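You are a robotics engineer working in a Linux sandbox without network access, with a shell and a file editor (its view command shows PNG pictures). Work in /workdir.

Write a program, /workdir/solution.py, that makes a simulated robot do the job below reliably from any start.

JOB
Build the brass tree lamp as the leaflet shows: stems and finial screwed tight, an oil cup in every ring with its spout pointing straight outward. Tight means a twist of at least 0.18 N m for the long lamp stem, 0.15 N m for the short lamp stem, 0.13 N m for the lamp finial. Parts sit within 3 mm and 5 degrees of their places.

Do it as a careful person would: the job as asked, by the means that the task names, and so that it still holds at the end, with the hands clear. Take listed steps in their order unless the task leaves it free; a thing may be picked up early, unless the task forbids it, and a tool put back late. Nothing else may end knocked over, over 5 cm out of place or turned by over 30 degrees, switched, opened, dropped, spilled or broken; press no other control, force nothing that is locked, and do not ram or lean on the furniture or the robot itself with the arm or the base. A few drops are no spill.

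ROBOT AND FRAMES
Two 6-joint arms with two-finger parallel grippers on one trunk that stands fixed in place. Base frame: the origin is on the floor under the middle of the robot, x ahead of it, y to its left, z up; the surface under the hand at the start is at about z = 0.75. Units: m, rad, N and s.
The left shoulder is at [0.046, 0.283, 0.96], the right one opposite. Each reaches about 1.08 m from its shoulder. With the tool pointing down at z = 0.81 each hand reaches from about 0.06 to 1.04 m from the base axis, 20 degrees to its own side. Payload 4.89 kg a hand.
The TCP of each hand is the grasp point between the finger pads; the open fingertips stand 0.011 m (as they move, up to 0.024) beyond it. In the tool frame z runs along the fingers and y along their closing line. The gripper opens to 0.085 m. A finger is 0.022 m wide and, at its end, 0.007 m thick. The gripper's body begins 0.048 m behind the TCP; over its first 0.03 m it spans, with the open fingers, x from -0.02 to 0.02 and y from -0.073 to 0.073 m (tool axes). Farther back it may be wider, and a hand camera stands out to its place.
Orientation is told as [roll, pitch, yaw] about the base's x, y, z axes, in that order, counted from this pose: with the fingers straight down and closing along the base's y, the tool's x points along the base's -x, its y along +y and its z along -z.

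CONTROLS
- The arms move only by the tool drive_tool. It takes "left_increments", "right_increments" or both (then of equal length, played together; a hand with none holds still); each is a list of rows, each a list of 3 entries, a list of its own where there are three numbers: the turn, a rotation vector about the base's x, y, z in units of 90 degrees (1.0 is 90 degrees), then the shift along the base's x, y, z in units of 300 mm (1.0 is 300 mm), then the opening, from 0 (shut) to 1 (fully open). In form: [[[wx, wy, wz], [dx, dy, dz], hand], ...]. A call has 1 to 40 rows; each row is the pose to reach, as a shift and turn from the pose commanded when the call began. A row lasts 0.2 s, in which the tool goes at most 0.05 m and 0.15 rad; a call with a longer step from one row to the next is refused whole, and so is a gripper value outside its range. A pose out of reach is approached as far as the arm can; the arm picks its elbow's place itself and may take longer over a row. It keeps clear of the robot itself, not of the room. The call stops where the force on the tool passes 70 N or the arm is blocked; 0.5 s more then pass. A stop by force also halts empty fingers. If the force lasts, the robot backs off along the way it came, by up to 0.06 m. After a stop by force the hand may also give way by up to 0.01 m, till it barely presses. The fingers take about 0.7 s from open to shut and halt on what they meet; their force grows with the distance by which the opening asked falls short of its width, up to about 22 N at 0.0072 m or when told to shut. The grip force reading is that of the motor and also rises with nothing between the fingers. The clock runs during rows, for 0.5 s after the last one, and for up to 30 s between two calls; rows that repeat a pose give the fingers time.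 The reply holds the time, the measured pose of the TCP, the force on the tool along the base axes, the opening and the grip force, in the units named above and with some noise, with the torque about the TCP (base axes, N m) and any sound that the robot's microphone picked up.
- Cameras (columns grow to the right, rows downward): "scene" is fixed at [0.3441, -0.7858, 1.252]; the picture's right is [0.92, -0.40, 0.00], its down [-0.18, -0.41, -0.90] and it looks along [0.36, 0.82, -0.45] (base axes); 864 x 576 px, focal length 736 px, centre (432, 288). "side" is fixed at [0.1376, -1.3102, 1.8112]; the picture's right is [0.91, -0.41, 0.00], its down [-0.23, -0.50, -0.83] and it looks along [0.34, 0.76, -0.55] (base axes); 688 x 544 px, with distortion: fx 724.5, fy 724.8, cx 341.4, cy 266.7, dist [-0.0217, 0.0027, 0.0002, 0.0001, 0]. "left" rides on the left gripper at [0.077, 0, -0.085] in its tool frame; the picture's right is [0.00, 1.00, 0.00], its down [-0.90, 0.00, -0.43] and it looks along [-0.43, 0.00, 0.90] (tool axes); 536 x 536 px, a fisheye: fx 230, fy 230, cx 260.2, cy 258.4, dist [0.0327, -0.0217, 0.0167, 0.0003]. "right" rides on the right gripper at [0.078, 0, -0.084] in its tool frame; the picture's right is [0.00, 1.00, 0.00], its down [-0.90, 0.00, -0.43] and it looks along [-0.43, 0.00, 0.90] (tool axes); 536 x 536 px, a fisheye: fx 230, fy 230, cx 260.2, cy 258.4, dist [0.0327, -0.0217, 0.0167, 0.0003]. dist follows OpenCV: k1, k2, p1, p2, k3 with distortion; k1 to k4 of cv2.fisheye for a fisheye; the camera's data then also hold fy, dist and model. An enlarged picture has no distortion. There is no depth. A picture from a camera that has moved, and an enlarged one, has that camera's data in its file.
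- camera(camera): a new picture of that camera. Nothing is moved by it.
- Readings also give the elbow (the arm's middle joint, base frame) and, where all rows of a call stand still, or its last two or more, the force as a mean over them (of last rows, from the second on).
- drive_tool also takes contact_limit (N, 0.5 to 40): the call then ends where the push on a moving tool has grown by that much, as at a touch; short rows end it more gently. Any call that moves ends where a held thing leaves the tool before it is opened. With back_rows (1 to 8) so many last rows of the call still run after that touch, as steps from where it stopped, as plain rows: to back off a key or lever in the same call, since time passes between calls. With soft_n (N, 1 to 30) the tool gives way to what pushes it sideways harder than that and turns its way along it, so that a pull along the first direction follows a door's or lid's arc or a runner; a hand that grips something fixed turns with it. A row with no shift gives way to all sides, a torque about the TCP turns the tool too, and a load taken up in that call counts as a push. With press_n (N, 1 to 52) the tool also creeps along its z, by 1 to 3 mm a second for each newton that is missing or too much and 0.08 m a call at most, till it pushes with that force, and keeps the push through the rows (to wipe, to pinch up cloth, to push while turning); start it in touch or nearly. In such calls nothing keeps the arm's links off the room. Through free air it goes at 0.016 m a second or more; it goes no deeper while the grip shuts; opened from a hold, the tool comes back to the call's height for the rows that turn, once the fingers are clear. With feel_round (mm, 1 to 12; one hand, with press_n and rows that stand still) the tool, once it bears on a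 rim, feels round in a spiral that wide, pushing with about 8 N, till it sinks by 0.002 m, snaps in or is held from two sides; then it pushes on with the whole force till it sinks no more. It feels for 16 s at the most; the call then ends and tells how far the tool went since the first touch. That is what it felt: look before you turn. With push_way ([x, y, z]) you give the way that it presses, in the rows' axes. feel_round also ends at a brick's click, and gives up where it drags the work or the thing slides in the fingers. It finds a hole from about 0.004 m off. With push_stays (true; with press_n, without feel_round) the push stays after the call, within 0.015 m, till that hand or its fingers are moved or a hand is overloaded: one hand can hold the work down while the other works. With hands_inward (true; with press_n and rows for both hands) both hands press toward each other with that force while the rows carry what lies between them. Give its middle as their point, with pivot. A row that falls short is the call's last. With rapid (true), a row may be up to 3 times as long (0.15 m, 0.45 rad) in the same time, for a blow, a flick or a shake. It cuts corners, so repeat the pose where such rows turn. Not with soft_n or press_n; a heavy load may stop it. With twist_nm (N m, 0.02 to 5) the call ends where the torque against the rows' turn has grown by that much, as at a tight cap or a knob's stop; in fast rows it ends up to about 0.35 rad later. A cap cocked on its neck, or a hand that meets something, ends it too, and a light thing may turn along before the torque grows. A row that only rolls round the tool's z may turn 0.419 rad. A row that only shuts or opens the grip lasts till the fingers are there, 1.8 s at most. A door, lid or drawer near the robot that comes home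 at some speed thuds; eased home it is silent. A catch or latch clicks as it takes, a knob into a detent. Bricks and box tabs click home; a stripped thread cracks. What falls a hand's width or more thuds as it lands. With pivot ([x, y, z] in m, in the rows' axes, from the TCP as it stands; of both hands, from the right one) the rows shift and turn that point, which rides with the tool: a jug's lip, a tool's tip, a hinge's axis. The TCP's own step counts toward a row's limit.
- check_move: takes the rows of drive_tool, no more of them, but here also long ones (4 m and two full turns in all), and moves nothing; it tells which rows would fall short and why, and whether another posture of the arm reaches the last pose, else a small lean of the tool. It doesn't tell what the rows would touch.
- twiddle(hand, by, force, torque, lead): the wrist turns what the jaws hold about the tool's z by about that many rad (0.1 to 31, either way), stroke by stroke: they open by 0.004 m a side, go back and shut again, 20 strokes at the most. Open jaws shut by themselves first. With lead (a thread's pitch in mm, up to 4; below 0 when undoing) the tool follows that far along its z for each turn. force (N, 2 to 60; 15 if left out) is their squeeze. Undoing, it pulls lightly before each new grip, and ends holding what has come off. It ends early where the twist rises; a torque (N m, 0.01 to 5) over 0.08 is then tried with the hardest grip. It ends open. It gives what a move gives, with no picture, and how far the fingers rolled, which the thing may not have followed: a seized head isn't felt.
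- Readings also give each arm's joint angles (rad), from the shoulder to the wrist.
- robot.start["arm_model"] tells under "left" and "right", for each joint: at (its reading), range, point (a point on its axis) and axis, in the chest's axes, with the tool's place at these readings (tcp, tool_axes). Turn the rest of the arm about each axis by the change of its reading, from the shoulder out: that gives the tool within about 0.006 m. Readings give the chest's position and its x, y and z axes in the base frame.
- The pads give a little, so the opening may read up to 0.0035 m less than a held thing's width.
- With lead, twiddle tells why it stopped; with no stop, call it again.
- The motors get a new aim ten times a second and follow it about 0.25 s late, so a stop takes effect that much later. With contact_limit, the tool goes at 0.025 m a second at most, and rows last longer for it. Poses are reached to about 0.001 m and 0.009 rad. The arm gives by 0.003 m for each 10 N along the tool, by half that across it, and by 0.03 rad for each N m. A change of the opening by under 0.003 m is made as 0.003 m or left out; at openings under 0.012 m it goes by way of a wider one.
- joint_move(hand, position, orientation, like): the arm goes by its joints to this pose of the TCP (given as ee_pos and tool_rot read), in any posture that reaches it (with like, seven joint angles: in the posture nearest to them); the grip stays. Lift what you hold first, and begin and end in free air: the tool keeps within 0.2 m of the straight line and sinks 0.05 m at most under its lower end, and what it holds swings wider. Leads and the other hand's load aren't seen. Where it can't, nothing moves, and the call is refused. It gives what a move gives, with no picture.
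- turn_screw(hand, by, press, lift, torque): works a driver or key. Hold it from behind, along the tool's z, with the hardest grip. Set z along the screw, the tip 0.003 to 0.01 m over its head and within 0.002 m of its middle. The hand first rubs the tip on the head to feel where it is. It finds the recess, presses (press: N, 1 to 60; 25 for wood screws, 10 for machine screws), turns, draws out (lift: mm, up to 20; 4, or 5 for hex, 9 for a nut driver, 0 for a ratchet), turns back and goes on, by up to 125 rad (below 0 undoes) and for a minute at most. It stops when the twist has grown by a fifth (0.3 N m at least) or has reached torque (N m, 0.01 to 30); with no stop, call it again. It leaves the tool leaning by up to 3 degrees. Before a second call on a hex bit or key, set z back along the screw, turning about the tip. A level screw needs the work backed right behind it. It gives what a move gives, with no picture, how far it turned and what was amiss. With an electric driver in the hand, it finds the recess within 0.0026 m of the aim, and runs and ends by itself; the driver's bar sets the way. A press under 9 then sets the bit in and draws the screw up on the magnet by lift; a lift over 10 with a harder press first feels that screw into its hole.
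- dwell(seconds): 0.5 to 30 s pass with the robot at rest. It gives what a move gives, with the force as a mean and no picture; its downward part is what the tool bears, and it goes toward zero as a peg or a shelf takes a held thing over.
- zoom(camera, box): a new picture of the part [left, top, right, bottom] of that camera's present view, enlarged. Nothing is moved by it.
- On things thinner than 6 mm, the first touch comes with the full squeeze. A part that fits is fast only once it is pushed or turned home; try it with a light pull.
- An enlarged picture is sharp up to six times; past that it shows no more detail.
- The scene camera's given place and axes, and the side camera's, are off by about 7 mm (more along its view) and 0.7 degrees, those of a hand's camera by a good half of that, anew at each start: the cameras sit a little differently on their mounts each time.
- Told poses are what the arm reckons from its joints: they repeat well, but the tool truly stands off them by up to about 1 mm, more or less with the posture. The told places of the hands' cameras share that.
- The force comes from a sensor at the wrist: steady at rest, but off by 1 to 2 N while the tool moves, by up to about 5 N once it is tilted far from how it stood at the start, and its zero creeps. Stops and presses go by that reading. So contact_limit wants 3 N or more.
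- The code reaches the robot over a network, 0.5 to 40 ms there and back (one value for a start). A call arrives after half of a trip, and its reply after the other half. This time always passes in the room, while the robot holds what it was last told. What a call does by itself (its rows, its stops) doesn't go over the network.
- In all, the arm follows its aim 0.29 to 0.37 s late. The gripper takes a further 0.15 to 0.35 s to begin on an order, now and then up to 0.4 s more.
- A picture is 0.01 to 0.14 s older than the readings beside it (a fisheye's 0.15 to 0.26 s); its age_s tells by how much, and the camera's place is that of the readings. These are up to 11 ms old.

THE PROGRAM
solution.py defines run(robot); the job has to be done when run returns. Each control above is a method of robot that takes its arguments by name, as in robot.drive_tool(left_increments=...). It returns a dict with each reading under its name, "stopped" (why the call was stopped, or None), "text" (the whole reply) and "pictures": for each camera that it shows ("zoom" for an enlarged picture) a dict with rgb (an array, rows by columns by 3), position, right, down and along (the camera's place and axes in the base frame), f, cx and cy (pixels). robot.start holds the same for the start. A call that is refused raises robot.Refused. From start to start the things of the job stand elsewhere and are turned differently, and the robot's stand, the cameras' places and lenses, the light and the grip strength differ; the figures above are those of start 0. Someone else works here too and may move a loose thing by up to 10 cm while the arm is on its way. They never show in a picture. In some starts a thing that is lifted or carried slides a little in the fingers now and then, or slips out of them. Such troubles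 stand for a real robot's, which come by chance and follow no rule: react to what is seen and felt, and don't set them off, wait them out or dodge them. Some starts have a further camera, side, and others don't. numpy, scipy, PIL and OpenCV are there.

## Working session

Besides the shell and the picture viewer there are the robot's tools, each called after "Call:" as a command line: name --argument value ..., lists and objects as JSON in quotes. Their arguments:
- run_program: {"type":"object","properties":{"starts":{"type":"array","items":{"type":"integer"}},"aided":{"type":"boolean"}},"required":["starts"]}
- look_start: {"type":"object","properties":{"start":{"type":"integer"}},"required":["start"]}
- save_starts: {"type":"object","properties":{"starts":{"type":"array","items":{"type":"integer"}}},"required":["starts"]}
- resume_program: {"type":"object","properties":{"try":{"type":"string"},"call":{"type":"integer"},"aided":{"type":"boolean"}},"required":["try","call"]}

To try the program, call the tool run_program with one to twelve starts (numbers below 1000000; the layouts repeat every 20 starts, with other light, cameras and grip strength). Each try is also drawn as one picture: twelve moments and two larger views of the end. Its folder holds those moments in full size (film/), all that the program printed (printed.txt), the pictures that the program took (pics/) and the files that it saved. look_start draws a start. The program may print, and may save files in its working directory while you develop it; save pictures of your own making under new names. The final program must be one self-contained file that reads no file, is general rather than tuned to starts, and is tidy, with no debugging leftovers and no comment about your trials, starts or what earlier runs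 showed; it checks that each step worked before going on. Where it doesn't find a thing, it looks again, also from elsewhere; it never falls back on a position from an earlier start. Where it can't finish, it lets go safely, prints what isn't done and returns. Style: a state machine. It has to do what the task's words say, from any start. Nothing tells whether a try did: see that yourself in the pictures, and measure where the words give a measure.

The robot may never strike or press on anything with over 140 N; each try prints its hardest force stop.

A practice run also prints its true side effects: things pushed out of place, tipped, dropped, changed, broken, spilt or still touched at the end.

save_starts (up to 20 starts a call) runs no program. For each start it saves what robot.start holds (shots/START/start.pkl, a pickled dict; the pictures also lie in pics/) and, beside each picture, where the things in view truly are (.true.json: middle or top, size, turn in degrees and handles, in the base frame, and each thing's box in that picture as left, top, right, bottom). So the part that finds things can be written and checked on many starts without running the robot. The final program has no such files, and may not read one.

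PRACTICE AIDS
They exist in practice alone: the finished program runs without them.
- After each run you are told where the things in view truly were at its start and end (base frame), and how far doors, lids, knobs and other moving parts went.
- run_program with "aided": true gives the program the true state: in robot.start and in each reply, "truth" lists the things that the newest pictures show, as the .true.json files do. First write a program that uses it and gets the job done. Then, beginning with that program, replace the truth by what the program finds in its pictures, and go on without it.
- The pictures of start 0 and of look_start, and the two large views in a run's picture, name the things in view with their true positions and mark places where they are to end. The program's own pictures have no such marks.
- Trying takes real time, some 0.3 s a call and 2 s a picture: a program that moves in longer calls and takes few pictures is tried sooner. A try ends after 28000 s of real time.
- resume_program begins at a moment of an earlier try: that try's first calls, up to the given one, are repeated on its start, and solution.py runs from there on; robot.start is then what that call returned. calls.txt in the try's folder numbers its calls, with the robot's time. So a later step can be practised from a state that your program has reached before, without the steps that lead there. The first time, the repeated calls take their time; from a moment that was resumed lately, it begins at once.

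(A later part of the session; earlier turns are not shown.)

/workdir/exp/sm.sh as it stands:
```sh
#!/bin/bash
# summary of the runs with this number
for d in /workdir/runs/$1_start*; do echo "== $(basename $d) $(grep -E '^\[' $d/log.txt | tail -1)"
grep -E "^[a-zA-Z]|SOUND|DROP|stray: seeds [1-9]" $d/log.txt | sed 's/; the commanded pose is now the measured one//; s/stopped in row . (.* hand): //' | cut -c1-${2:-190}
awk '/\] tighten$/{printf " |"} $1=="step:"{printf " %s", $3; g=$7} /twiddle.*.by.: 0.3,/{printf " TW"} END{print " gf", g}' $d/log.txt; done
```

```bash
cd /workdir && exp/sm.sh 024 150
```

```text
== 024_start0 [689 t=2333 cpu=409] finish
    DROP long lamp stem from [0.812 0.011 0.824], 162 mm from the axis
grasp: the right hand was stopped: the held thing left the tool (made)
    stray: seeds 282 views 4 ('long lamp stem', array([0.836, 0.039, 0.773]), 'tilt 90 agr 0.76 like 0.92') 2s
carry: the left hand was stopped: the held thing left the tool
    DROP large lamp tier from [0.65  0.357 0.853], 307 mm from the axis
    #105 SOUND ['heard: thud']
carry: the left hand was stopped: the held thing left the tool (made)
    stray: seeds 303 views 4 ('long lamp stem', array([0.628, 0.276, 0.773]), 'tilt 90 agr 0.81 like 0.91') 2s
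    DROP long lamp stem from [0.618 0.276 0.863], 233 mm from the axis
grasp: the left hand was stopped: the held thing left the tool (made)
    DROP medium lamp tier from [0.671 0.051 0.975], 1 mm from the axis
carry: the left hand was stopped: the held thing left the tool (made)
    stray: seeds 199 views 5 ('medium lamp tier', array([0.671, 0.05 , 0.929]), 'tilt 0 agr 0.71 like 0.90') 10s
    DROP short lamp stem from [ 0.608 -0.154  0.819], 218 mm from the axis
carry: the right hand was stopped: the held thing left the tool (made)
    DROP small lamp tier from [0.683 0.051 1.042], 0 mm from the axis
carry: the left hand was stopped: the held thing left the tool (made)
    stray: seeds 150 views 5 ('small lamp tier', array([0.666, 0.04 , 0.997]), 'tilt 0 agr 0.70 like 0.87') 10s
    DROP lamp finial from [ 0.78  -0.274  0.828], 351 mm from the axis
carry: the right hand was stopped: the held thing left the tool (made)
    stray: seeds 289 views 4 ('lamp finial', array([ 0.756, -0.248,  0.773]), 'tilt 90 agr 0.71 like 0.92') 3s
    DROP lamp finial from [ 0.653 -0.156  0.921], 207 mm from the axis
    #564 SOUND ['heard: thud']
carry: the right hand was stopped: the held thing left the tool (made)
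The lamp is built.
JUDGE [('lamp f', -90.0, 0, 0.81), ('large ', -30.0, 0, 0.842), ('medium', -89.0, 0, 0.928), ('small ', -90.0, 0, 0.996)]
JUDGE cups 12 6:1/0/0 6:2/0/0 6:1/0/0 6:1/0/0 6:1/0/0 6:1/1/0 4:1/0/0 4:1/0/0 4:0/0/0 4:2/0/0 3:2/0/0 3:1/0/0
 | TW | TW | TW gf 
== 024_start13 [710 t=2348 cpu=344] finish
    DROP large lamp tier from [0.65  0.355 0.822], 328 mm from the axis
grasp: the left hand was stopped: the held thing left the tool (made)
    DROP long lamp stem from [0.616 0.196 0.852], 203 mm from the axis
carry: the left hand was stopped: the held thing left the tool (made)
    DROP long lamp stem from [0.655 0.217 0.893], 194 mm from the axis
carry: the left hand was stopped: the held thing left the tool (made)
    DROP medium lamp tier from [0.823 0.236 0.972], 226 mm from the axis
    #307 SOUND ['heard: thud']
carry: the left hand was stopped: the held thing left the tool (made)
    DROP short lamp stem from [ 0.878 -0.309  0.828], 363 mm from the axis
grasp: the right hand was stopped: the held thing left the tool (made)
    DROP short lamp stem from [ 0.858 -0.252  0.89 ], 319 mm from the axis
carry: the right hand was stopped: the held thing left the tool (made)
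    DROP small lamp tier from [0.768 0.212 0.947], 179 mm from the axis
    #493 SOUND ['heard: thud']
carry: the left hand was stopped: the held thing left the tool (made)
    DROP lamp finial from [0.676 0.246 0.818], 222 mm from the axis
carry: the left hand was stopped: the held thing left the tool (made)
    DROP lamp finial from [0.665 0.246 0.842], 219 mm from the axis
grasp: the left hand was stopped: the held thing left the tool (made)
    stray: seeds 283 views 4 ('lamp finial', array([0.661, 0.191, 0.772]), 'tilt 90 agr 0.72 like 0.89') 2s
The lamp is built.
JUDGE [('lamp f', -166.0, 0, 0.81), ('large ', -31.0, 0, 0.842), ('medium', -90.0, 0, 0.928), ('small ', -91.0, 0, 0.996)]
JUDGE cups 12 6:1/0/0 6:1/0/0 6:0/0/0 6:1/0/0 6:0/0/0 6:1/0/0 4:1/-1/0 4:1/-1/0 4:1/-1/0 4:2/0/0 3:1/-1/0 3:0/1/0
 | TW | TW | TW gf 
== 024_start2 [899 t=3163 cpu=730] finish
    DROP large lamp tier from [0.7   0.407 0.818], 306 mm from the axis
grasp: the left hand was stopped: the held thing left the tool (made)
    DROP long lamp stem from [0.817 0.101 0.888], 88 mm from the axis
carry: the right hand was stopped: the held thing left the tool (made)
    DROP long lamp stem from [0.678 0.289 0.864], 192 mm from the axis
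grasp: the left hand was stopped: the held thing left the tool (made)
    DROP medium lamp tier from [0.854 0.238 0.848], 191 mm from the axis
carry: the left hand was stopped: the held thing left the tool (made)
    DROP short lamp stem from [0.722 0.102 1.021], 1 mm from the axis
carry: the right hand was stopped: the held thing left the tool (made)
    DROP short lamp stem from [0.735 0.053 1.006], 50 mm from the axis
carry: the right hand was stopped: the held thing left the tool (made)
    stray: seeds 180 views 5 ('short lamp stem', array([0.721, 0.101, 0.981]), 'tilt 0 agr 0.71 like 0.91') 3s
grasp: the fingers touched something on their way to the small lamp tier
    DROP small lamp tier from [0.732 0.1   1.042], 0 mm from the axis
carry: the left hand was stopped: the held thing left the tool (made)
    stray: seeds 178 views 5 ('small lamp tier', array([0.716, 0.112, 0.997]), 'tilt 0 agr 0.69 like 0.88') 27s
    DROP lamp finial from [ 0.706 -0.202  0.842], 304 mm from the axis
carry: the right hand was stopped: the held thing left the tool (made)
    DROP lamp finial from [0.721 0.102 1.085], 1 mm from the axis
carry: the left hand was stopped: the held thing left the tool (made)
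    #627 SOUND ['heard: thud, thud']
    stray: seeds 286 views 4 ('lamp finial', array([0.668, 0.317, 0.772]), 'tilt 90 agr 0.67 like 0.92') 2s
    stray: seeds 311 views 4 ('oil cup', array([0.797, 0.295, 0.778]), 'tilt 56 agr 0.67 like 0.93') 2s
The lamp is built.
JUDGE [('lamp f', -91.0, 0, 0.81), ('large ', -32.0, 0, 0.842), ('medium', -92.0, 0, 0.928), ('small ', -93.0, 0, 0.996)]
JUDGE cups 12 6:2/0/0 6:1/-3/0 6:0/0/0 6:0/-1/0 6:1/0/0 6:1/3/0 4:1/0/0 4:1/0/0 4:1/0/0 4:2/0/0 3:1/0/0 3:1/0/0
 | TW | TW | TW 0.25 gf 42
== 024_start8 [777 t=2607 cpu=525] finish
    DROP long lamp stem from [ 0.837 -0.229  0.834], 262 mm from the axis
carry: the right hand was stopped: the held thing left the tool (made)
    DROP long lamp stem from [ 0.776 -0.194  0.844], 202 mm from the axis
grasp: the right hand was stopped: the held thing left the tool (made)
    DROP medium lamp tier from [0.848 0.11  0.872], 168 mm from the axis
    #306 SOUND ['heard: thud']
carry: the left hand was stopped: the held thing left the tool (made)
    DROP small lamp tier from [0.727 0.009 1.041], 11 mm from the axis
    #455 SOUND ['heard: thud, thud']
carry: the left hand was stopped: the held thing left the tool (made)
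    stray: seeds 88 views 5 ('oil cup', array([0.768, 0.081, 0.852]), 'tilt 31 agr 0.70 like 0.90') 17s
    stray: seeds 5 views 5 None 0s
search: not found: oil cup
choose: no way was found to bring the small lamp tier
    stray: seeds 7 views 5 None 0s
search: not found: oil cup
choose: no way was found to bring the small lamp tier
    stray: seeds 6 views 5 None 0s
search: not found: oil cup
choose: no way was found to bring the small lamp tier
Not done: the small lamp tier is not mounted; the lamp finial is not mounted; the oil cup 1 of the small lamp tier is not mounted; the oil cup 2 of th
JUDGE [('lamp f', -90.0, 0, 0.81), ('large ', -30.0, 0, 0.842), ('medium', -89.0, 0, 0.928), ('small ', -61.0, 0, 0.767)]
JUDGE cups 12 6:1/0/0 6:0/0/0 6:0/1/0 6:1/1/0 6:1/1/0 6:1/0/0 6:339/60/0 4:1/-1/0 4:1/-1/0 4:1/0/0 4:1/-1/0 3:524/-26/56
 | TW | TW gf 
```

```bash
cd /workdir && ls && ls exp src && wc -l src/*.py && cat build.sh && cat exp/hook.py
```

```text
__pycache__
build.sh
exp
mont.py
pics
runs
shots
solution.py
src
start0
v
exp:
base0.py
bench_1.pkl
bench_10.pkl
bench_13.pkl
bench_18.pkl
bench_4.pkl
bench_8.pkl
c1.py
c2.py
collect.py
d1.py
d2.py
d3.py
d4.py
dev.py
devrun.py
f1.py
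f2.py
f3.py
f4.py
f5.py
hook.py
hook_drop.py
l1.py
l2.py
left5.pkl
log5.pkl
log6.pkl
m1.py
m2.py
m3.py
m4.py
m5.py
m6.py
mounts.pkl
off.py
p1.py
p2.py
r1.py
r1b.py
r2.py
r3.py
r4.py
rect.py
resume.txt
right5.pkl
sm.sh
t1.py

src:
00_head.py
10_shape.py
15_parts.py
20_fit.py
25_calibrate.py
27_find.py
28_stray.py
30_hand.py
40_bench.py
45_plan.py
50_look.py
60_job.py
   101 src/00_head.py
    88 src/10_shape.py
   110 src/15_parts.py
   252 src/20_fit.py
    33 src/25_calibrate.py
   201 src/27_find.py
    82 src/28_stray.py
   224 src/30_hand.py
   237 src/40_bench.py
   242 src/45_plan.py
   183 src/50_look.py
   351 src/60_job.py
  2104 total
#!/bin/bash
# usage: build.sh [extra files appended for development]
cd /workdir
cat src/*.py "$@" > solution.py
if [ $# -gt 0 ]; then sed -i 's/^        self.nearness_maps, self.silhouettes = {}, {}$/&; self.raw = data["rgb"]/' solution.py; fi
python3 -m py_compile solution.py
SEED, P_LIFT, P_CARRY = 2, 0.15, 0.75; WEIGHT = lambda s: s.shape is not CUP
rng = np.random.default_rng(int(abs(spy.start['right_ee_pos'][0]) * 1e4) + spy.n + SEED)
done = set()
old_follow = Hand.follow
def follow(self, poses, **options):
    poses = list(poses)
    m = job.move
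    key = m and (m.step or m.body.shape)
    if self.load and m and not options and len(poses) > 8 and key not in done and m.hand is self:
        lifting = self.pose.p[2] < job.bench.level + 0.075 and np.linalg.norm((poses[-1].p - self.pose.p)[:2]) < 0.01
        if rng.random() < (P_LIFT if lifting else P_CARRY) * WEIGHT(m.body):
            done.add(key)
            k = int(rng.integers(3, len(poses)))
            old_follow(self, poses[:k])
            print(f'    DROP {self.load.shape.name} from {self.held.middle.round(3)}, {np.linalg.norm((self.pose.p - job.bench.lamp.foot.pose.p)[:2]) * 1e3:.0f} mm from the axis')
            self.asked = self.opening + 12 * MM; old_follow(self, [self.pose] * 4)
            self.asked = 0; old_follow(self, [self.pose] * 4)
            return 'the held thing left the tool (made)'
    return old_follow(self, poses, **options)
Hand.follow = follow
```

```bash
cd /workdir && cat src/00_head.py src/10_shape.py src/15_parts.py src/20_fit.py
```

```text
"""Builds the brass tree lamp in the leaflet's order.

The parts are found by fitting their known shapes to the hand cameras' pictures.
run() steps through a state machine; each state checks its own result.
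"""
import collections
import contextlib
import copy
import functools
import itertools
import math

import cv2
import numpy as np
from scipy.optimize import least_squares
from scipy.spatial import cKDTree
from scipy.spatial.transform import Rotation

MM = 1e-3
DEG = math.pi / 180
X, Y, Z = np.eye(3)


class Trouble(Exception):
    """A step didn't work; the state machine decides how to go on."""


# ---------------------------------------------------------------- geometry

def rot(vector):
    return Rotation.from_rotvec(vector).as_matrix()


def rotvec(matrix):
    return Rotation.from_matrix(matrix).as_rotvec()


def unit(v):
    return v / (np.linalg.norm(v, axis=-1, keepdims=True) + 1e-15)


def wrap(angle, period=2 * math.pi):
    return (angle + period / 2) % period - period / 2


def heading(angle):
    return np.array([math.cos(angle), math.sin(angle), 0.0])


def bearing(v):
    return math.atan2(v[1], v[0])


def angle_between(a, b):
    return math.atan2(np.linalg.norm(np.cross(a, b)), a @ b)


def swing(a, b):
    """The smallest rotation that takes the direction a to b."""
    return rot(unit(np.cross(a, b)) * angle_between(a, b))


class Pose:
    """A rigid placement: rotation R and position p."""

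    def __init__(self, R=np.eye(3), p=(0, 0, 0)):
        self.R, self.p = np.array(R, float), np.array(p, float)

    def __matmul__(self, other):
        return Pose(self.R @ other.R, self.R @ other.p + self.p)

    def __call__(self, points):
        return np.asarray(points) @ self.R.T + self.p

    def inv(self):
        return Pose(self.R.T, -self.R.T @ self.p)

    def shifted(self, step):
        return Pose(self.R, self.p + step)

    def turned(self, vector, about=None):
        about = self.p if about is None else about
        turn = rot(vector)
        return Pose(turn @ self.R, about + turn @ (self.p - about))

    @property
    def axis(self):
        return self.R[:, 2]

    @property
    def yaw(self):
        return bearing(self.R[:, 0])

    @property
    def tilt(self):
        return angle_between(self.axis, Z)


def upright(p, yaw=0.0):
    return Pose(rot(Z * yaw), p)


# ---------------------------------------------------------------- shapes

def lathe(profile, sides=36, at=(0, 0)):
    """Rings of points of a turned body; the profile is (radius, height) in mm, bottom first."""
    r, z = np.array(profile, float).T
    a = np.arange(sides) * 2 * math.pi / sides
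    return np.stack([at[0] + np.outer(r, np.cos(a)), at[1] + np.outer(r, np.sin(a)),
                     np.outer(z, np.ones(sides))], -1) * MM


def prism(outline, bottom, top):
    """Rings of points of a flat piece with this anticlockwise outline, in mm.

    The outline runs out along one side and back along the other, with as many points on each.
    """
    outline = np.array(outline, float)
    spine = 0.49 * (outline + outline[::-1]) + 0.02 * outline.mean(0)
    layers = ((spine, bottom), (outline, bottom), (outline, top), (spine, top))
    return np.array([np.column_stack([xy, np.full(len(xy), z)]) for xy, z in layers]) * MM


class Shape:
    """A mesh made of lofts, with points along its edges to be matched against pictures."""

    def __init__(self, lofts, crease=42 * DEG, spacing=1.2 * MM):
        self.spacing = spacing
        ends, normals, triangles, first = [], [], [], 0
        for loft in lofts:
            index = first + np.arange(loft.shape[0] * loft.shape[1]).reshape(loft.shape[:2])
            first += index.size
            beside, after = np.roll(index, -1, 1), np.roll(loft, -1, 1)
            normal = unit(np.cross(after[1:] - loft[:-1], loft[1:] - after[:-1]) / MM ** 2)
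            ends += [np.stack([index[1:-1], beside[1:-1]], -1), np.stack([index[:-1], index[1:]], -1)]
            normals += [np.stack([normal[:-1], normal[1:]], 2), np.stack([np.roll(normal, 1, 1), normal], 2)]
            triangles += [np.stack([index[:-1], beside[:-1], beside[1:]], -1),
                          np.stack([index[:-1], beside[1:], index[1:]], -1)]
        self.vertices = np.concatenate([loft.reshape(-1, 3) for loft in lofts])
        self.triangles = np.concatenate([t.reshape(-1, 3) for t in triangles])
        ends = np.concatenate([e.reshape(-1, 2) for e in ends])
        normals = np.concatenate([n.reshape(-1, 2, 3) for n in normals])
        run = self.vertices[ends[:, 1]] - self.vertices[ends[:, 0]]
        length = np.linalg.norm(run, axis=1)
        real = (length > 0.05 * MM) & (np.linalg.norm(normals, axis=2).min(1) > 0.5)
        count = np.where(real, np.maximum(1, np.round(length / spacing)), 0).astype(int)
        edge = np.repeat(np.arange(len(ends)), count)
        self.ends = ends[edge]
        self.along = (np.arange(len(edge)) - (np.cumsum(count) - count)[edge] + 0.5) / count[edge]
        self.points = self.vertices[self.ends[:, 0]] + run[edge] * self.along[:, None]
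        self.tangents, self.normals = unit(run[edge]), normals[edge]
        self.sharp = (self.normals[:, 0] * self.normals[:, 1]).sum(1) < math.cos(crease)
        self.middle = (self.vertices.min(0) + self.vertices.max(0)) / 2
        self.radius = np.linalg.norm(self.vertices - self.middle, axis=1).max()

    def skin(self):
        """Points spread evenly over the surface."""
        corners, cell = self.vertices[self.triangles], 2 * self.spacing
        area = np.linalg.norm(np.cross(corners[:, 1] - corners[:, 0], corners[:, 2] - corners[:, 0]), axis=1) / 2
        random = np.random.default_rng(0)
        chosen = random.choice(len(area), int(6 * area.sum() / cell ** 2), p=area / area.sum())
        inner = np.einsum('nk,nkj->nj', random.dirichlet([1, 1, 1], len(chosen)), corners[chosen])
        points = np.concatenate([self.points[self.sharp], inner])
        return points[np.unique(np.floor(points / cell), axis=0, return_index=True)[1]]

    def edges_facing(self, eye):
        """Indices of the creases and outline points that face an eye at this place."""
        front = np.einsum('nkj,nj->nk', self.normals, eye - self.points) > 0
        return np.flatnonzero((front[:, 0] != front[:, 1]) | (self.sharp & front[:, 0]))


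class Body:
    """A shape at a pose."""

    def __init__(self, shape, pose):
        self.shape, self.pose = shape, pose

    @property
    def middle(self):
        return self.pose(self.shape.middle)

    def skin(self):
        return self.pose(self.shape.skin)

    def at(self, pose):
        return Body(self.shape, pose)


# ---------------------------------------------------------------- the lamp's parts (profiles in mm)

HUB_HEIGHT, HUB_RADIUS = 16 * MM, 15 * MM
RING_FLOOR, RING_HEIGHT = 3 * MM, 9.6 * MM
CUP_HEIGHT, CUP_RADIUS = 25.5 * MM, 20.5 * MM
STEM_RADIUS = 14 * MM


Rest = collections.namedtuple('Rest', 'pose height period')
Rest.__doc__ = 'A way to lie on the table: the pose, the height of the widest section, the turn that repeats it.'
Hold = collections.namedtuple('Hold', 'height width depth')
Hold.__doc__ = 'Where the fingers close: the height on the axis, the width there, how far the pads reach past it.'


def resting(shape, R):
    """The pose with these axes in which the shape touches the table, its middle over the origin."""
    return Pose(R, (*-(R @ shape.middle)[:2], -(shape.vertices @ R[2]).min()))


class Foot(Shape):
    name = 'lamp foot'
    shoulder, height = 75 * MM, 102 * MM
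    hold = Hold(54 * MM, 38 * MM, 6 * MM)

    def __init__(self):
        super().__init__([lathe([
            (0, 0), (72, 0), (72, 5), (70.5, 6.7), (66, 7.8), (62.5, 14), (45, 24.3), (27.6, 32), (16.3, 37.5),
            (12, 46), (19, 53.9), (12, 62.3), (12, 69.9), (18, 69.9), (18, 75), (4.8, 75), (4.8, 100.5),
            (4, 102), (0, 102)], 72)])
        self.rests = [Rest(Pose(), 8 * MM, 0)]


class Tier(Shape):
    """A hub with arms that end in rings; the first arm lies along x. turn is its angle in the leaflet."""
    height, hold = HUB_HEIGHT, Hold(11 * MM, 2 * HUB_RADIUS, 4.5 * MM)

    def __init__(self, name, arms, reach, bore, waist, turn):
        self.name, self.arms, self.reach, self.turn = name, arms, reach * MM, turn * DEG
        self.period = 2 * math.pi / arms
        ring = lathe([(0, 0), (15.1, 0), (15.1, 9.6), (13.1, 9.6), (11.5, 8.1), (11.5, 3), (0, 3)], 24, (reach, 0))
        side = [(14, 5.5), (waist, 3.2), (waist + 3.9, 7.3), (reach - 14.4, 4)]
        arm = prism([(x, -y) for x, y in side] + side[::-1], 0, 4.3)
        hub = lathe([(bore, 8), (bore, 0), (15, 0), (15, 16), (bore, 16), (bore, 8)], 48)
        super().__init__([hub] + [piece @ rot(Z * k * self.period).T for k in range(arms) for piece in (ring, arm)])
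        self.rests = [Rest(Pose(), 5 * MM, self.period), Rest(Pose(rot(X * math.pi), Z * HUB_HEIGHT), 12 * MM, self.period)]

    def seat(self, ring):
        """Where a cup sits in this ring, its spout (x) pointing outward."""
        return upright(self.reach * heading(ring * self.period) + RING_FLOOR * Z, ring * self.period)


class Spindle(Shape):
    """A stem or the finial: bored and tapped below, with a plain band for the fingers."""

    def __init__(self, name, bore, pitch, turns, twist, band, profile):
        self.name, self.pitch, self.turns, self.twist = name, pitch, turns, twist
        self.band_radius, self.band_bottom, self.shoulder = np.array(band) * MM
        self.height = profile[-1][1] * MM
        self.hold = Hold((self.band_bottom + self.shoulder) / 2, 2 * self.band_radius, 9 * MM)
        collar = [(0, 13), (bore, 13), (bore, 0), (14, 0), (14, 5.4), (10.9, 9.4), (10, 13.3)]
        super().__init__([lathe(collar + profile)], crease=62 * DEG)
        sag = (STEM_RADIUS - self.band_radius) / self.band_bottom
        lying = resting(self, rot(Y * (math.pi / 2 + sag)))
        self.rests = [Rest(Pose(), self.shoulder - 5 * MM, 0), Rest(lying, STEM_RADIUS, 2 * math.pi)]


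class Cup(Shape):
    name, height, hold = 'oil cup', CUP_HEIGHT, Hold(21 * MM, 2 * CUP_RADIUS, 7 * MM)

    def __init__(self):
        loft = lathe([(0, 0), (10.4, 0), (10.4, 7.2), (13.5, 8.8), (20.25, 17.1), (20.5, 25.5), (18.9, 25.5),
                      (17, 17.7), (9, 11), (0, 10)], 48)
        spout = np.exp(-(wrap(np.arange(48) * math.pi / 24) / 0.302) ** 2)
        loft[..., :2] *= (1 + 0.422 * np.outer([0, 0, 0, 0, 0.38, 1, 1, 0.38, 0, 0], spout))[..., None]
        super().__init__([loft], crease=60 * DEG)
        self.rests = [Rest(Pose(), 22 * MM, 2 * math.pi), Rest(Pose(rot(X * math.pi), Z * CUP_HEIGHT), 6 * MM, 2 * math.pi)]


FOOT, CUP = Foot(), Cup()
TIERS = [Tier('large lamp tier', 6, 88, 5.38, 43.2, 0),
         Tier('medium lamp tier', 4, 64, 4.38, 31, 45),
         Tier('small lamp tier', 3, 46, 3.38, 23.2, 0)]
SPINDLES = [
    Spindle('long lamp stem', 5.2, 1.5, 4, 0.18, (14, 55.3, 70.7), [
        (8, 13.3), (8, 17.3), (12.5, 22.2), (8, 27.1), (8, 39.3), (12.5, 44.3), (8, 49.3), (8, 51.3), (14, 55.3),
        (14, 70.7), (3.8, 70.7), (3.8, 96.2), (2.9, 97.2), (0, 97.2)]),
    Spindle('short lamp stem', 4.1, 1.25, 4, 0.15, (14, 37.6, 52.8), [
        (8, 13.3), (8, 17.6), (12.5, 22.6), (8, 27.6), (8, 33.3), (14, 37.6), (14, 52.8), (2.8, 52.8), (2.8, 78.5),
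        (2, 79.4), (0, 79.4)]),
    Spindle('lamp finial', 3.1, 1.0, 6, 0.13, (13, 32.1, 46.1), [
        (7, 13.3), (7, 20.3), (11, 23.2), (7, 26.4), (13, 32.1), (13, 46.1), (8.2, 54.8), (3.1, 62.1), (0.8, 72),
        (0, 72)])]

PARTS = collections.Counter({FOOT: 1, CUP: sum(tier.arms for tier in TIERS), **dict.fromkeys(TIERS + SPINDLES, 1)})

LEAFLET_SIZE, LEAFLET_LEAN = np.array([420, 297]), 30 * DEG
LEAFLET_TOP = LEAFLET_SIZE[1] * np.array([math.sin(LEAFLET_LEAN), math.cos(LEAFLET_LEAN)])


def across_leaflet(outline, margin=0):
    """A body as wide as the leaflet with this side view (x, z); the origin is the middle of its lower edge."""
    out, back = (np.linspace(a, b, 9) for a, b in (outline[:2], outline[2:]))
    rings = prism(np.concatenate([out, back]), -LEAFLET_SIZE[0] / 2 - margin, LEAFLET_SIZE[0] / 2 + margin)
    loft = np.concatenate([rings[:1], np.linspace(rings[1], rings[2], 11), rings[3:]])
    return Shape([loft @ rot(X * math.pi / 2).T], spacing=3 * MM)


LEAFLET = across_leaflet([(2, 0), LEAFLET_TOP + (2, 0), LEAFLET_TOP, (0, 0)])
LEAFLET_WITH_STAND = across_leaflet([(LEAFLET_TOP[0] + 10, 0), LEAFLET_TOP + (10, 0), LEAFLET_TOP, (0, 0)], 4)

# ---------------------------------------------------------------- pictures and fitting

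class Picture:
    """An undistorted picture, with the pose of the tool that took it."""

    def __init__(self, data, tool, mount, white, blockers=()):
        self.tool, self.camera, self.blockers = tool, tool @ mount, list(blockers)
        self.f, self.centre = data['f'], np.array([data['cx'], data['cy']]) - 0.5
        rgb = cv2.GaussianBlur((data['rgb'] * (255 / white)).astype(np.float32), (0, 0), 0.9)
        self.size = np.array(rgb.shape[1::-1])
        red, green, blue = cv2.split(rgb)
        channels = cv2.merge([(red + green + blue) / 3, green - blue, 0.6 * (red - green)])
        gain = 160 / (60 + cv2.GaussianBlur(rgb.mean(2), (0, 0), 3))[..., None]
        self.slopes = [cv2.Sobel(channels, cv2.CV_32F, dx, 1 - dx) / 8 * gain for dx in (1, 0)]
        self.nearness_maps, self.silhouettes = {}, {}
        yellow, pale = (green - blue) / (red + 10), green / (red + 10)
        yellow -= np.clip(np.percentile(yellow[::4, ::4], 25) - 0.02, -0.05, 0.03)
        self.brass = np.maximum((yellow - 0.1) / 0.25, (green - 205) / 35).clip(0, 1)
        self.mat = (yellow < 0.08) & (pale < 0.88) & (red > 50)
        self.paper = (yellow < 0.2) & (pale > 0.86) & (green > 130)

    def project(self, points, camera=None):
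        camera = camera or self.camera
        local = (points - camera.p) @ camera.R
        return self.centre + self.f * local[..., :2] / np.maximum(local[..., 2:], 1e-4)

    def holds(self, pixels, margin=3):
        return ((pixels > margin) & (pixels < self.size - 1 - margin)).all(-1)

    def pixels_per_metre(self, point):
        return self.f / max((point - self.camera.p) @ self.camera.axis, 0.02)

    def front_faces(self, body):
        """The body's triangles that face the camera: pixels and inverse depths, corner by corner."""
        world = body.pose(body.shape.vertices)
        depth = ((world - self.camera.p) @ self.camera.axis)[body.shape.triangles.T]
        corners = self.project(world)[body.shape.triangles.T]
        front = (cross2(corners[1] - corners[0], corners[2] - corners[0]) < -1e-3) & (depth.min(0) > 0.01)
        return corners[:, front], 1 / depth[:, front]

    def silhouette(self, bodies):
        """A mask of the pixels that these bodies cover."""
        mask = np.zeros(self.brass.shape, np.uint8)
        for body in bodies:
            if body not in self.silhouettes:
                triangles = self.front_faces(body)[0].transpose(1, 0, 2)
                self.silhouettes[body] = np.flatnonzero(fill(np.zeros_like(mask), triangles)).astype(np.int32)
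            mask.ravel()[self.silhouettes[body]] = 1
        return mask

    def hidden(self, points, bodies):
        """Which points lie behind one of the bodies or the hand's own fingers."""
        pixels, depth = self.project(points), (points - self.camera.p) @ self.camera.axis
        rays, result = unit(points - self.camera.p), np.zeros(len(points), bool)
        for body in list(bodies) + self.blockers:
            sight = body.middle - self.camera.p
            near = np.flatnonzero(~result & (sight @ sight - (rays @ sight) ** 2 < body.shape.radius ** 2))
            if not len(near):
                continue
            corners, nearness = self.front_faces(body)
            (left, top), (right, bottom) = corners.min(0).T, corners.max(0).T
            u, v = pixels[near, :1], pixels[near, 1:]
            i, j = np.nonzero((u > left) & (u < right) & (v > top) & (v < bottom))
            spokes = corners[:, j] - pixels[near[i]]
            share = cross2(spokes[[1, 2, 0]], spokes[[2, 0, 1]])
            share /= share.sum(0)
            covers = (share.min(0) > -1e-6) & ((share * nearness[:, j]).sum(0) > 1 / (depth[near[i]] - 0.5 * MM))
            result[near[i[covers]]] = True
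        return result

    def visible_edges(self, body, others=(), most=900):
        """Indices of the body's edge points that this picture should show."""
        index = body.shape.edges_facing(body.pose.inv()(self.camera.p))
        index = index[self.holds(self.project(body.pose(body.shape.points[index])))]
        if len(index) > most:
            index = index[np.linspace(0, len(index) - 1, most).astype(int)]
        return index[~self.hidden(body.pose(body.shape.points[index]), [body, *others])]

    def edge_pixels(self, body, index):
        """Pixels of these edge points, and the edges' normals in the picture."""
        points, tangents = body.shape.points[index], body.shape.tangents[index]
        pixels = self.project(body.pose(points))
        run = unit(self.project(body.pose(points + 0.1 * MM * tangents)) - pixels)
        return pixels, np.column_stack([run[:, 1], -run[:, 0]])

    def find_edges(self, pixels, normals, reach):
        """For each pixel the step along its normal to the likeliest edge, and that edge's weight."""
        steps = np.arange(-math.ceil(reach) - 1, math.ceil(reach) + 2)
        grid = (pixels[:, None] + steps[:, None] * normals[:, None]).astype(np.float32)
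        gx, gy = (cv2.remap(s, grid, None, cv2.INTER_LINEAR) for s in self.slopes)
        nx, ny = normals[:, 0, None, None], normals[:, 1, None, None]
        across = np.linalg.norm(gx * nx + gy * ny, axis=2)
        aslant = np.linalg.norm(gx * ny - gy * nx, axis=2)[:, 1:-1]
        before, here, after = across[:, :-2], across[:, 1:-1], across[:, 2:]
        peak = (here >= before) & (here > after) & (here > 3) & (aslant < 0.55 * here)
        weight = peak * here / (here + 8)
        best = np.argmax(weight / (1 + (2 * steps[1:-1] / reach) ** 2), 1)
        row = np.arange(len(pixels))
        a, b, c = before[row, best], here[row, best], after[row, best]
        fraction = np.clip(0.5 * (a - c) / np.minimum(a - 2 * b + c, -1e-6), -0.5, 0.5)
        return steps[1:-1][best] + fraction, weight[row, best]

    def nearness(self, width):
        """For each of twelve edge directions, a map of how near each pixel is to such an edge, from 0 to 255."""
        width = max(1, round(width))
        if width not in self.nearness_maps:
            gx, gy = self.slopes
            xx, xy, yy = (gx * gx).sum(2), (gx * gy).sum(2), (gy * gy).sum(2)
            direction, strength = 0.5 * np.arctan2(2 * xy, xx - yy), np.sqrt(np.hypot(2 * xy, xx - yy))
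            v, u = np.indices(strength.shape, np.float32)
            du, dv = np.cos(direction), np.sin(direction)
            crest = strength > 4.5
            for side in (-1, 1):
                crest &= strength >= cv2.remap(strength, u + side * du, v + side * dv, cv2.INTER_LINEAR)
            maps = []
            for k in range(12):
                edges = crest & (np.abs(wrap(direction - k * math.pi / 12, math.pi)) < 17 * DEG)
                maps.append(np.pad(255 / (1 + (distance_to(edges) / width) ** 2), 1).astype(np.uint8))
            self.nearness_maps[width] = np.array(maps)
        return self.nearness_maps[width]


def fill(image, triangles):
    """Sets the pixels of these triangles to one."""
    for corners in np.ascontiguousarray(np.round(np.clip(triangles, -1e4, 1e4) * 8), np.int32):
        cv2.fillConvexPoly(image, corners, 1, shift=3)
    return image


def distance_to(mask):
    """Each pixel's distance to the nearest one that is set."""
    return np.minimum(cv2.distanceTransform((mask == 0).astype(np.uint8), cv2.DIST_L2, 3), 1e3)


def white_level(rgb):
    return cv2.blur(rgb, (3, 3)).max((0, 1)).astype(float)


def cross2(a, b):
    return a[..., 0] * b[..., 1] - a[..., 1] * b[..., 0]


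def slide(pictures, body, shifts, width, others=()):
    """How well the body's edges match the pictures after each of these shifts, from 0 to 1."""
    total, count = np.zeros(len(shifts)), 0
    for picture in pictures:
        index = picture.visible_edges(body, others, most=350)
        normals = picture.edge_pixels(body, index)[1]
        direction = np.round(np.arctan2(normals[:, 1], normals[:, 0]) * 12 / math.pi).astype(int) % 12
        pixels = picture.project(body.pose(body.shape.points[index]) + shifts[:, None])
        u, v = np.moveaxis(np.clip(np.round(pixels).astype(int) + 1, 0, picture.size + 1), -1, 0)
        total += picture.nearness(width * picture.pixels_per_metre(body.middle))[direction, v, u].sum(1)
        count += len(index)
    return total / 255 / max(count, 30)


def lattice(directions, reach, step):
    ticks = np.arange(-round(reach / step), round(reach / step) + 1) * step
    return np.stack(np.meshgrid(*[ticks] * len(directions)), -1).reshape(-1, len(directions)) @ np.array(directions)


def search(pictures, body, poses, shifts, width, others=()):
    """The body at the best of these poses and shifts."""
    scores = np.array([slide(pictures, body.at(pose), shifts, width, others) for pose in poses])
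    i, j = np.unravel_index(np.argmax(scores), scores.shape)
    return body.at(poses[i].shifted(shifts[j]))


def adjust(pictures, arrange, spread, reaches, others=()):
    """Robust least squares of edge distances.

    arrange(x) gives the bodies and the camera's mount (None to keep it) for the parameters x,
    which start at zero and are expected within spread. reaches are the search widths in metres.
    """
    spread = np.asarray(spread, float)
    x = np.zeros(len(spread))
    for reach in reaches:
        bodies, mount = arrange(x)
        matches = []
        for picture in pictures:
            picture.camera = picture.tool @ mount if mount else picture.camera
            for k, body in enumerate(bodies):
                index = picture.visible_edges(body, bodies[:k] + bodies[k + 1:] + list(others))
                if len(index) > 5:
                    pixels, normals = picture.edge_pixels(body, index)
                    width = max(2.0, reach * picture.pixels_per_metre(body.middle))
                    step, weight = picture.find_edges(pixels, normals, width)
                    matches.append((picture, k, index, normals, (pixels * normals).sum(1) + step, weight, width))
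        if not matches:
            break

        def misses(x):
            bodies, mount = arrange(x)
            return np.concatenate([
                (picture.project(bodies[k].pose(bodies[k].shape.points[index]), mount and picture.tool @ mount)
                 * normals).sum(1) - goal for picture, k, index, normals, goal, _, _ in matches])

        weight = np.concatenate([m[5] for m in matches])
        scale = np.concatenate([np.full(len(m[5]), m[6] / 3) for m in matches])
        miss = misses(x)
        slope = np.column_stack([(misses(x + d) - miss) / 0.01 for d in np.diag(0.01 * spread)])
        step = np.zeros(len(x))
        for _ in range(6):
            trust = weight / (1 + ((miss + slope @ step) / scale) ** 2) ** 2 / (4 * scale) ** 2
            step = -np.linalg.solve(slope.T * trust @ slope + np.eye(len(x)), slope.T * trust @ miss + x / spread)
        x = x + step * spread
    return x


def agreement(pictures, body, others=()):
    """The share of the body's visible edge points that lie on an edge in the pictures."""
    hits = []
    for picture in pictures:
        index = picture.visible_edges(body, others)
        if len(index):
            step, weight = picture.find_edges(*picture.edge_pixels(body, index), 3.0)
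            limit = max(1.2, 0.25 * MM * picture.pixels_per_metre(body.middle))
            hits += list((weight > 0) & (np.abs(step) < limit))
    return sum(hits) / max(len(hits), 40)


def likeness(pictures, body, others=()):
    """The correlation of the body's silhouette with what is brass in and just around it."""
    model, seen = [], []
    for picture in pictures:
        inside = picture.silhouette([body])
        near = distance_to(inside) < 6 * MM * picture.pixels_per_metre(body.middle)
        near &= picture.silhouette([*others, *picture.blockers]) == 0
        model, seen = np.r_[model, inside[near]], np.r_[seen, picture.brass[near]]
    return np.corrcoef(model, seen)[0, 1] if len(model) > 100 and model.std() * seen.std() > 0 else 0.0


def merit(pictures, body, others=()):
    return (agreement(pictures, body, others) + likeness(pictures, body, others)) / 2


REACHES = np.array([2, 1.5, 1, 0.7, 0.5, 0.4]) * MM


def refine(pictures, body, spread, others=(), reaches=REACHES, about=None, axes=np.eye(3)):
    """The body at its best pose nearby. spread: three shifts and three turns along these axes."""
    about = body.middle if about is None else about
    spread = np.array(spread, float)
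    free = np.flatnonzero(spread)

    def arrange(x):
        change = np.zeros(6)
        change[free] = x
        return [body.at(body.pose.turned(axes @ change[3:], about).shifted(axes @ change[:3]))], None

    return arrange(adjust(pictures, arrange, spread[free], reaches, others))[0][0]
```

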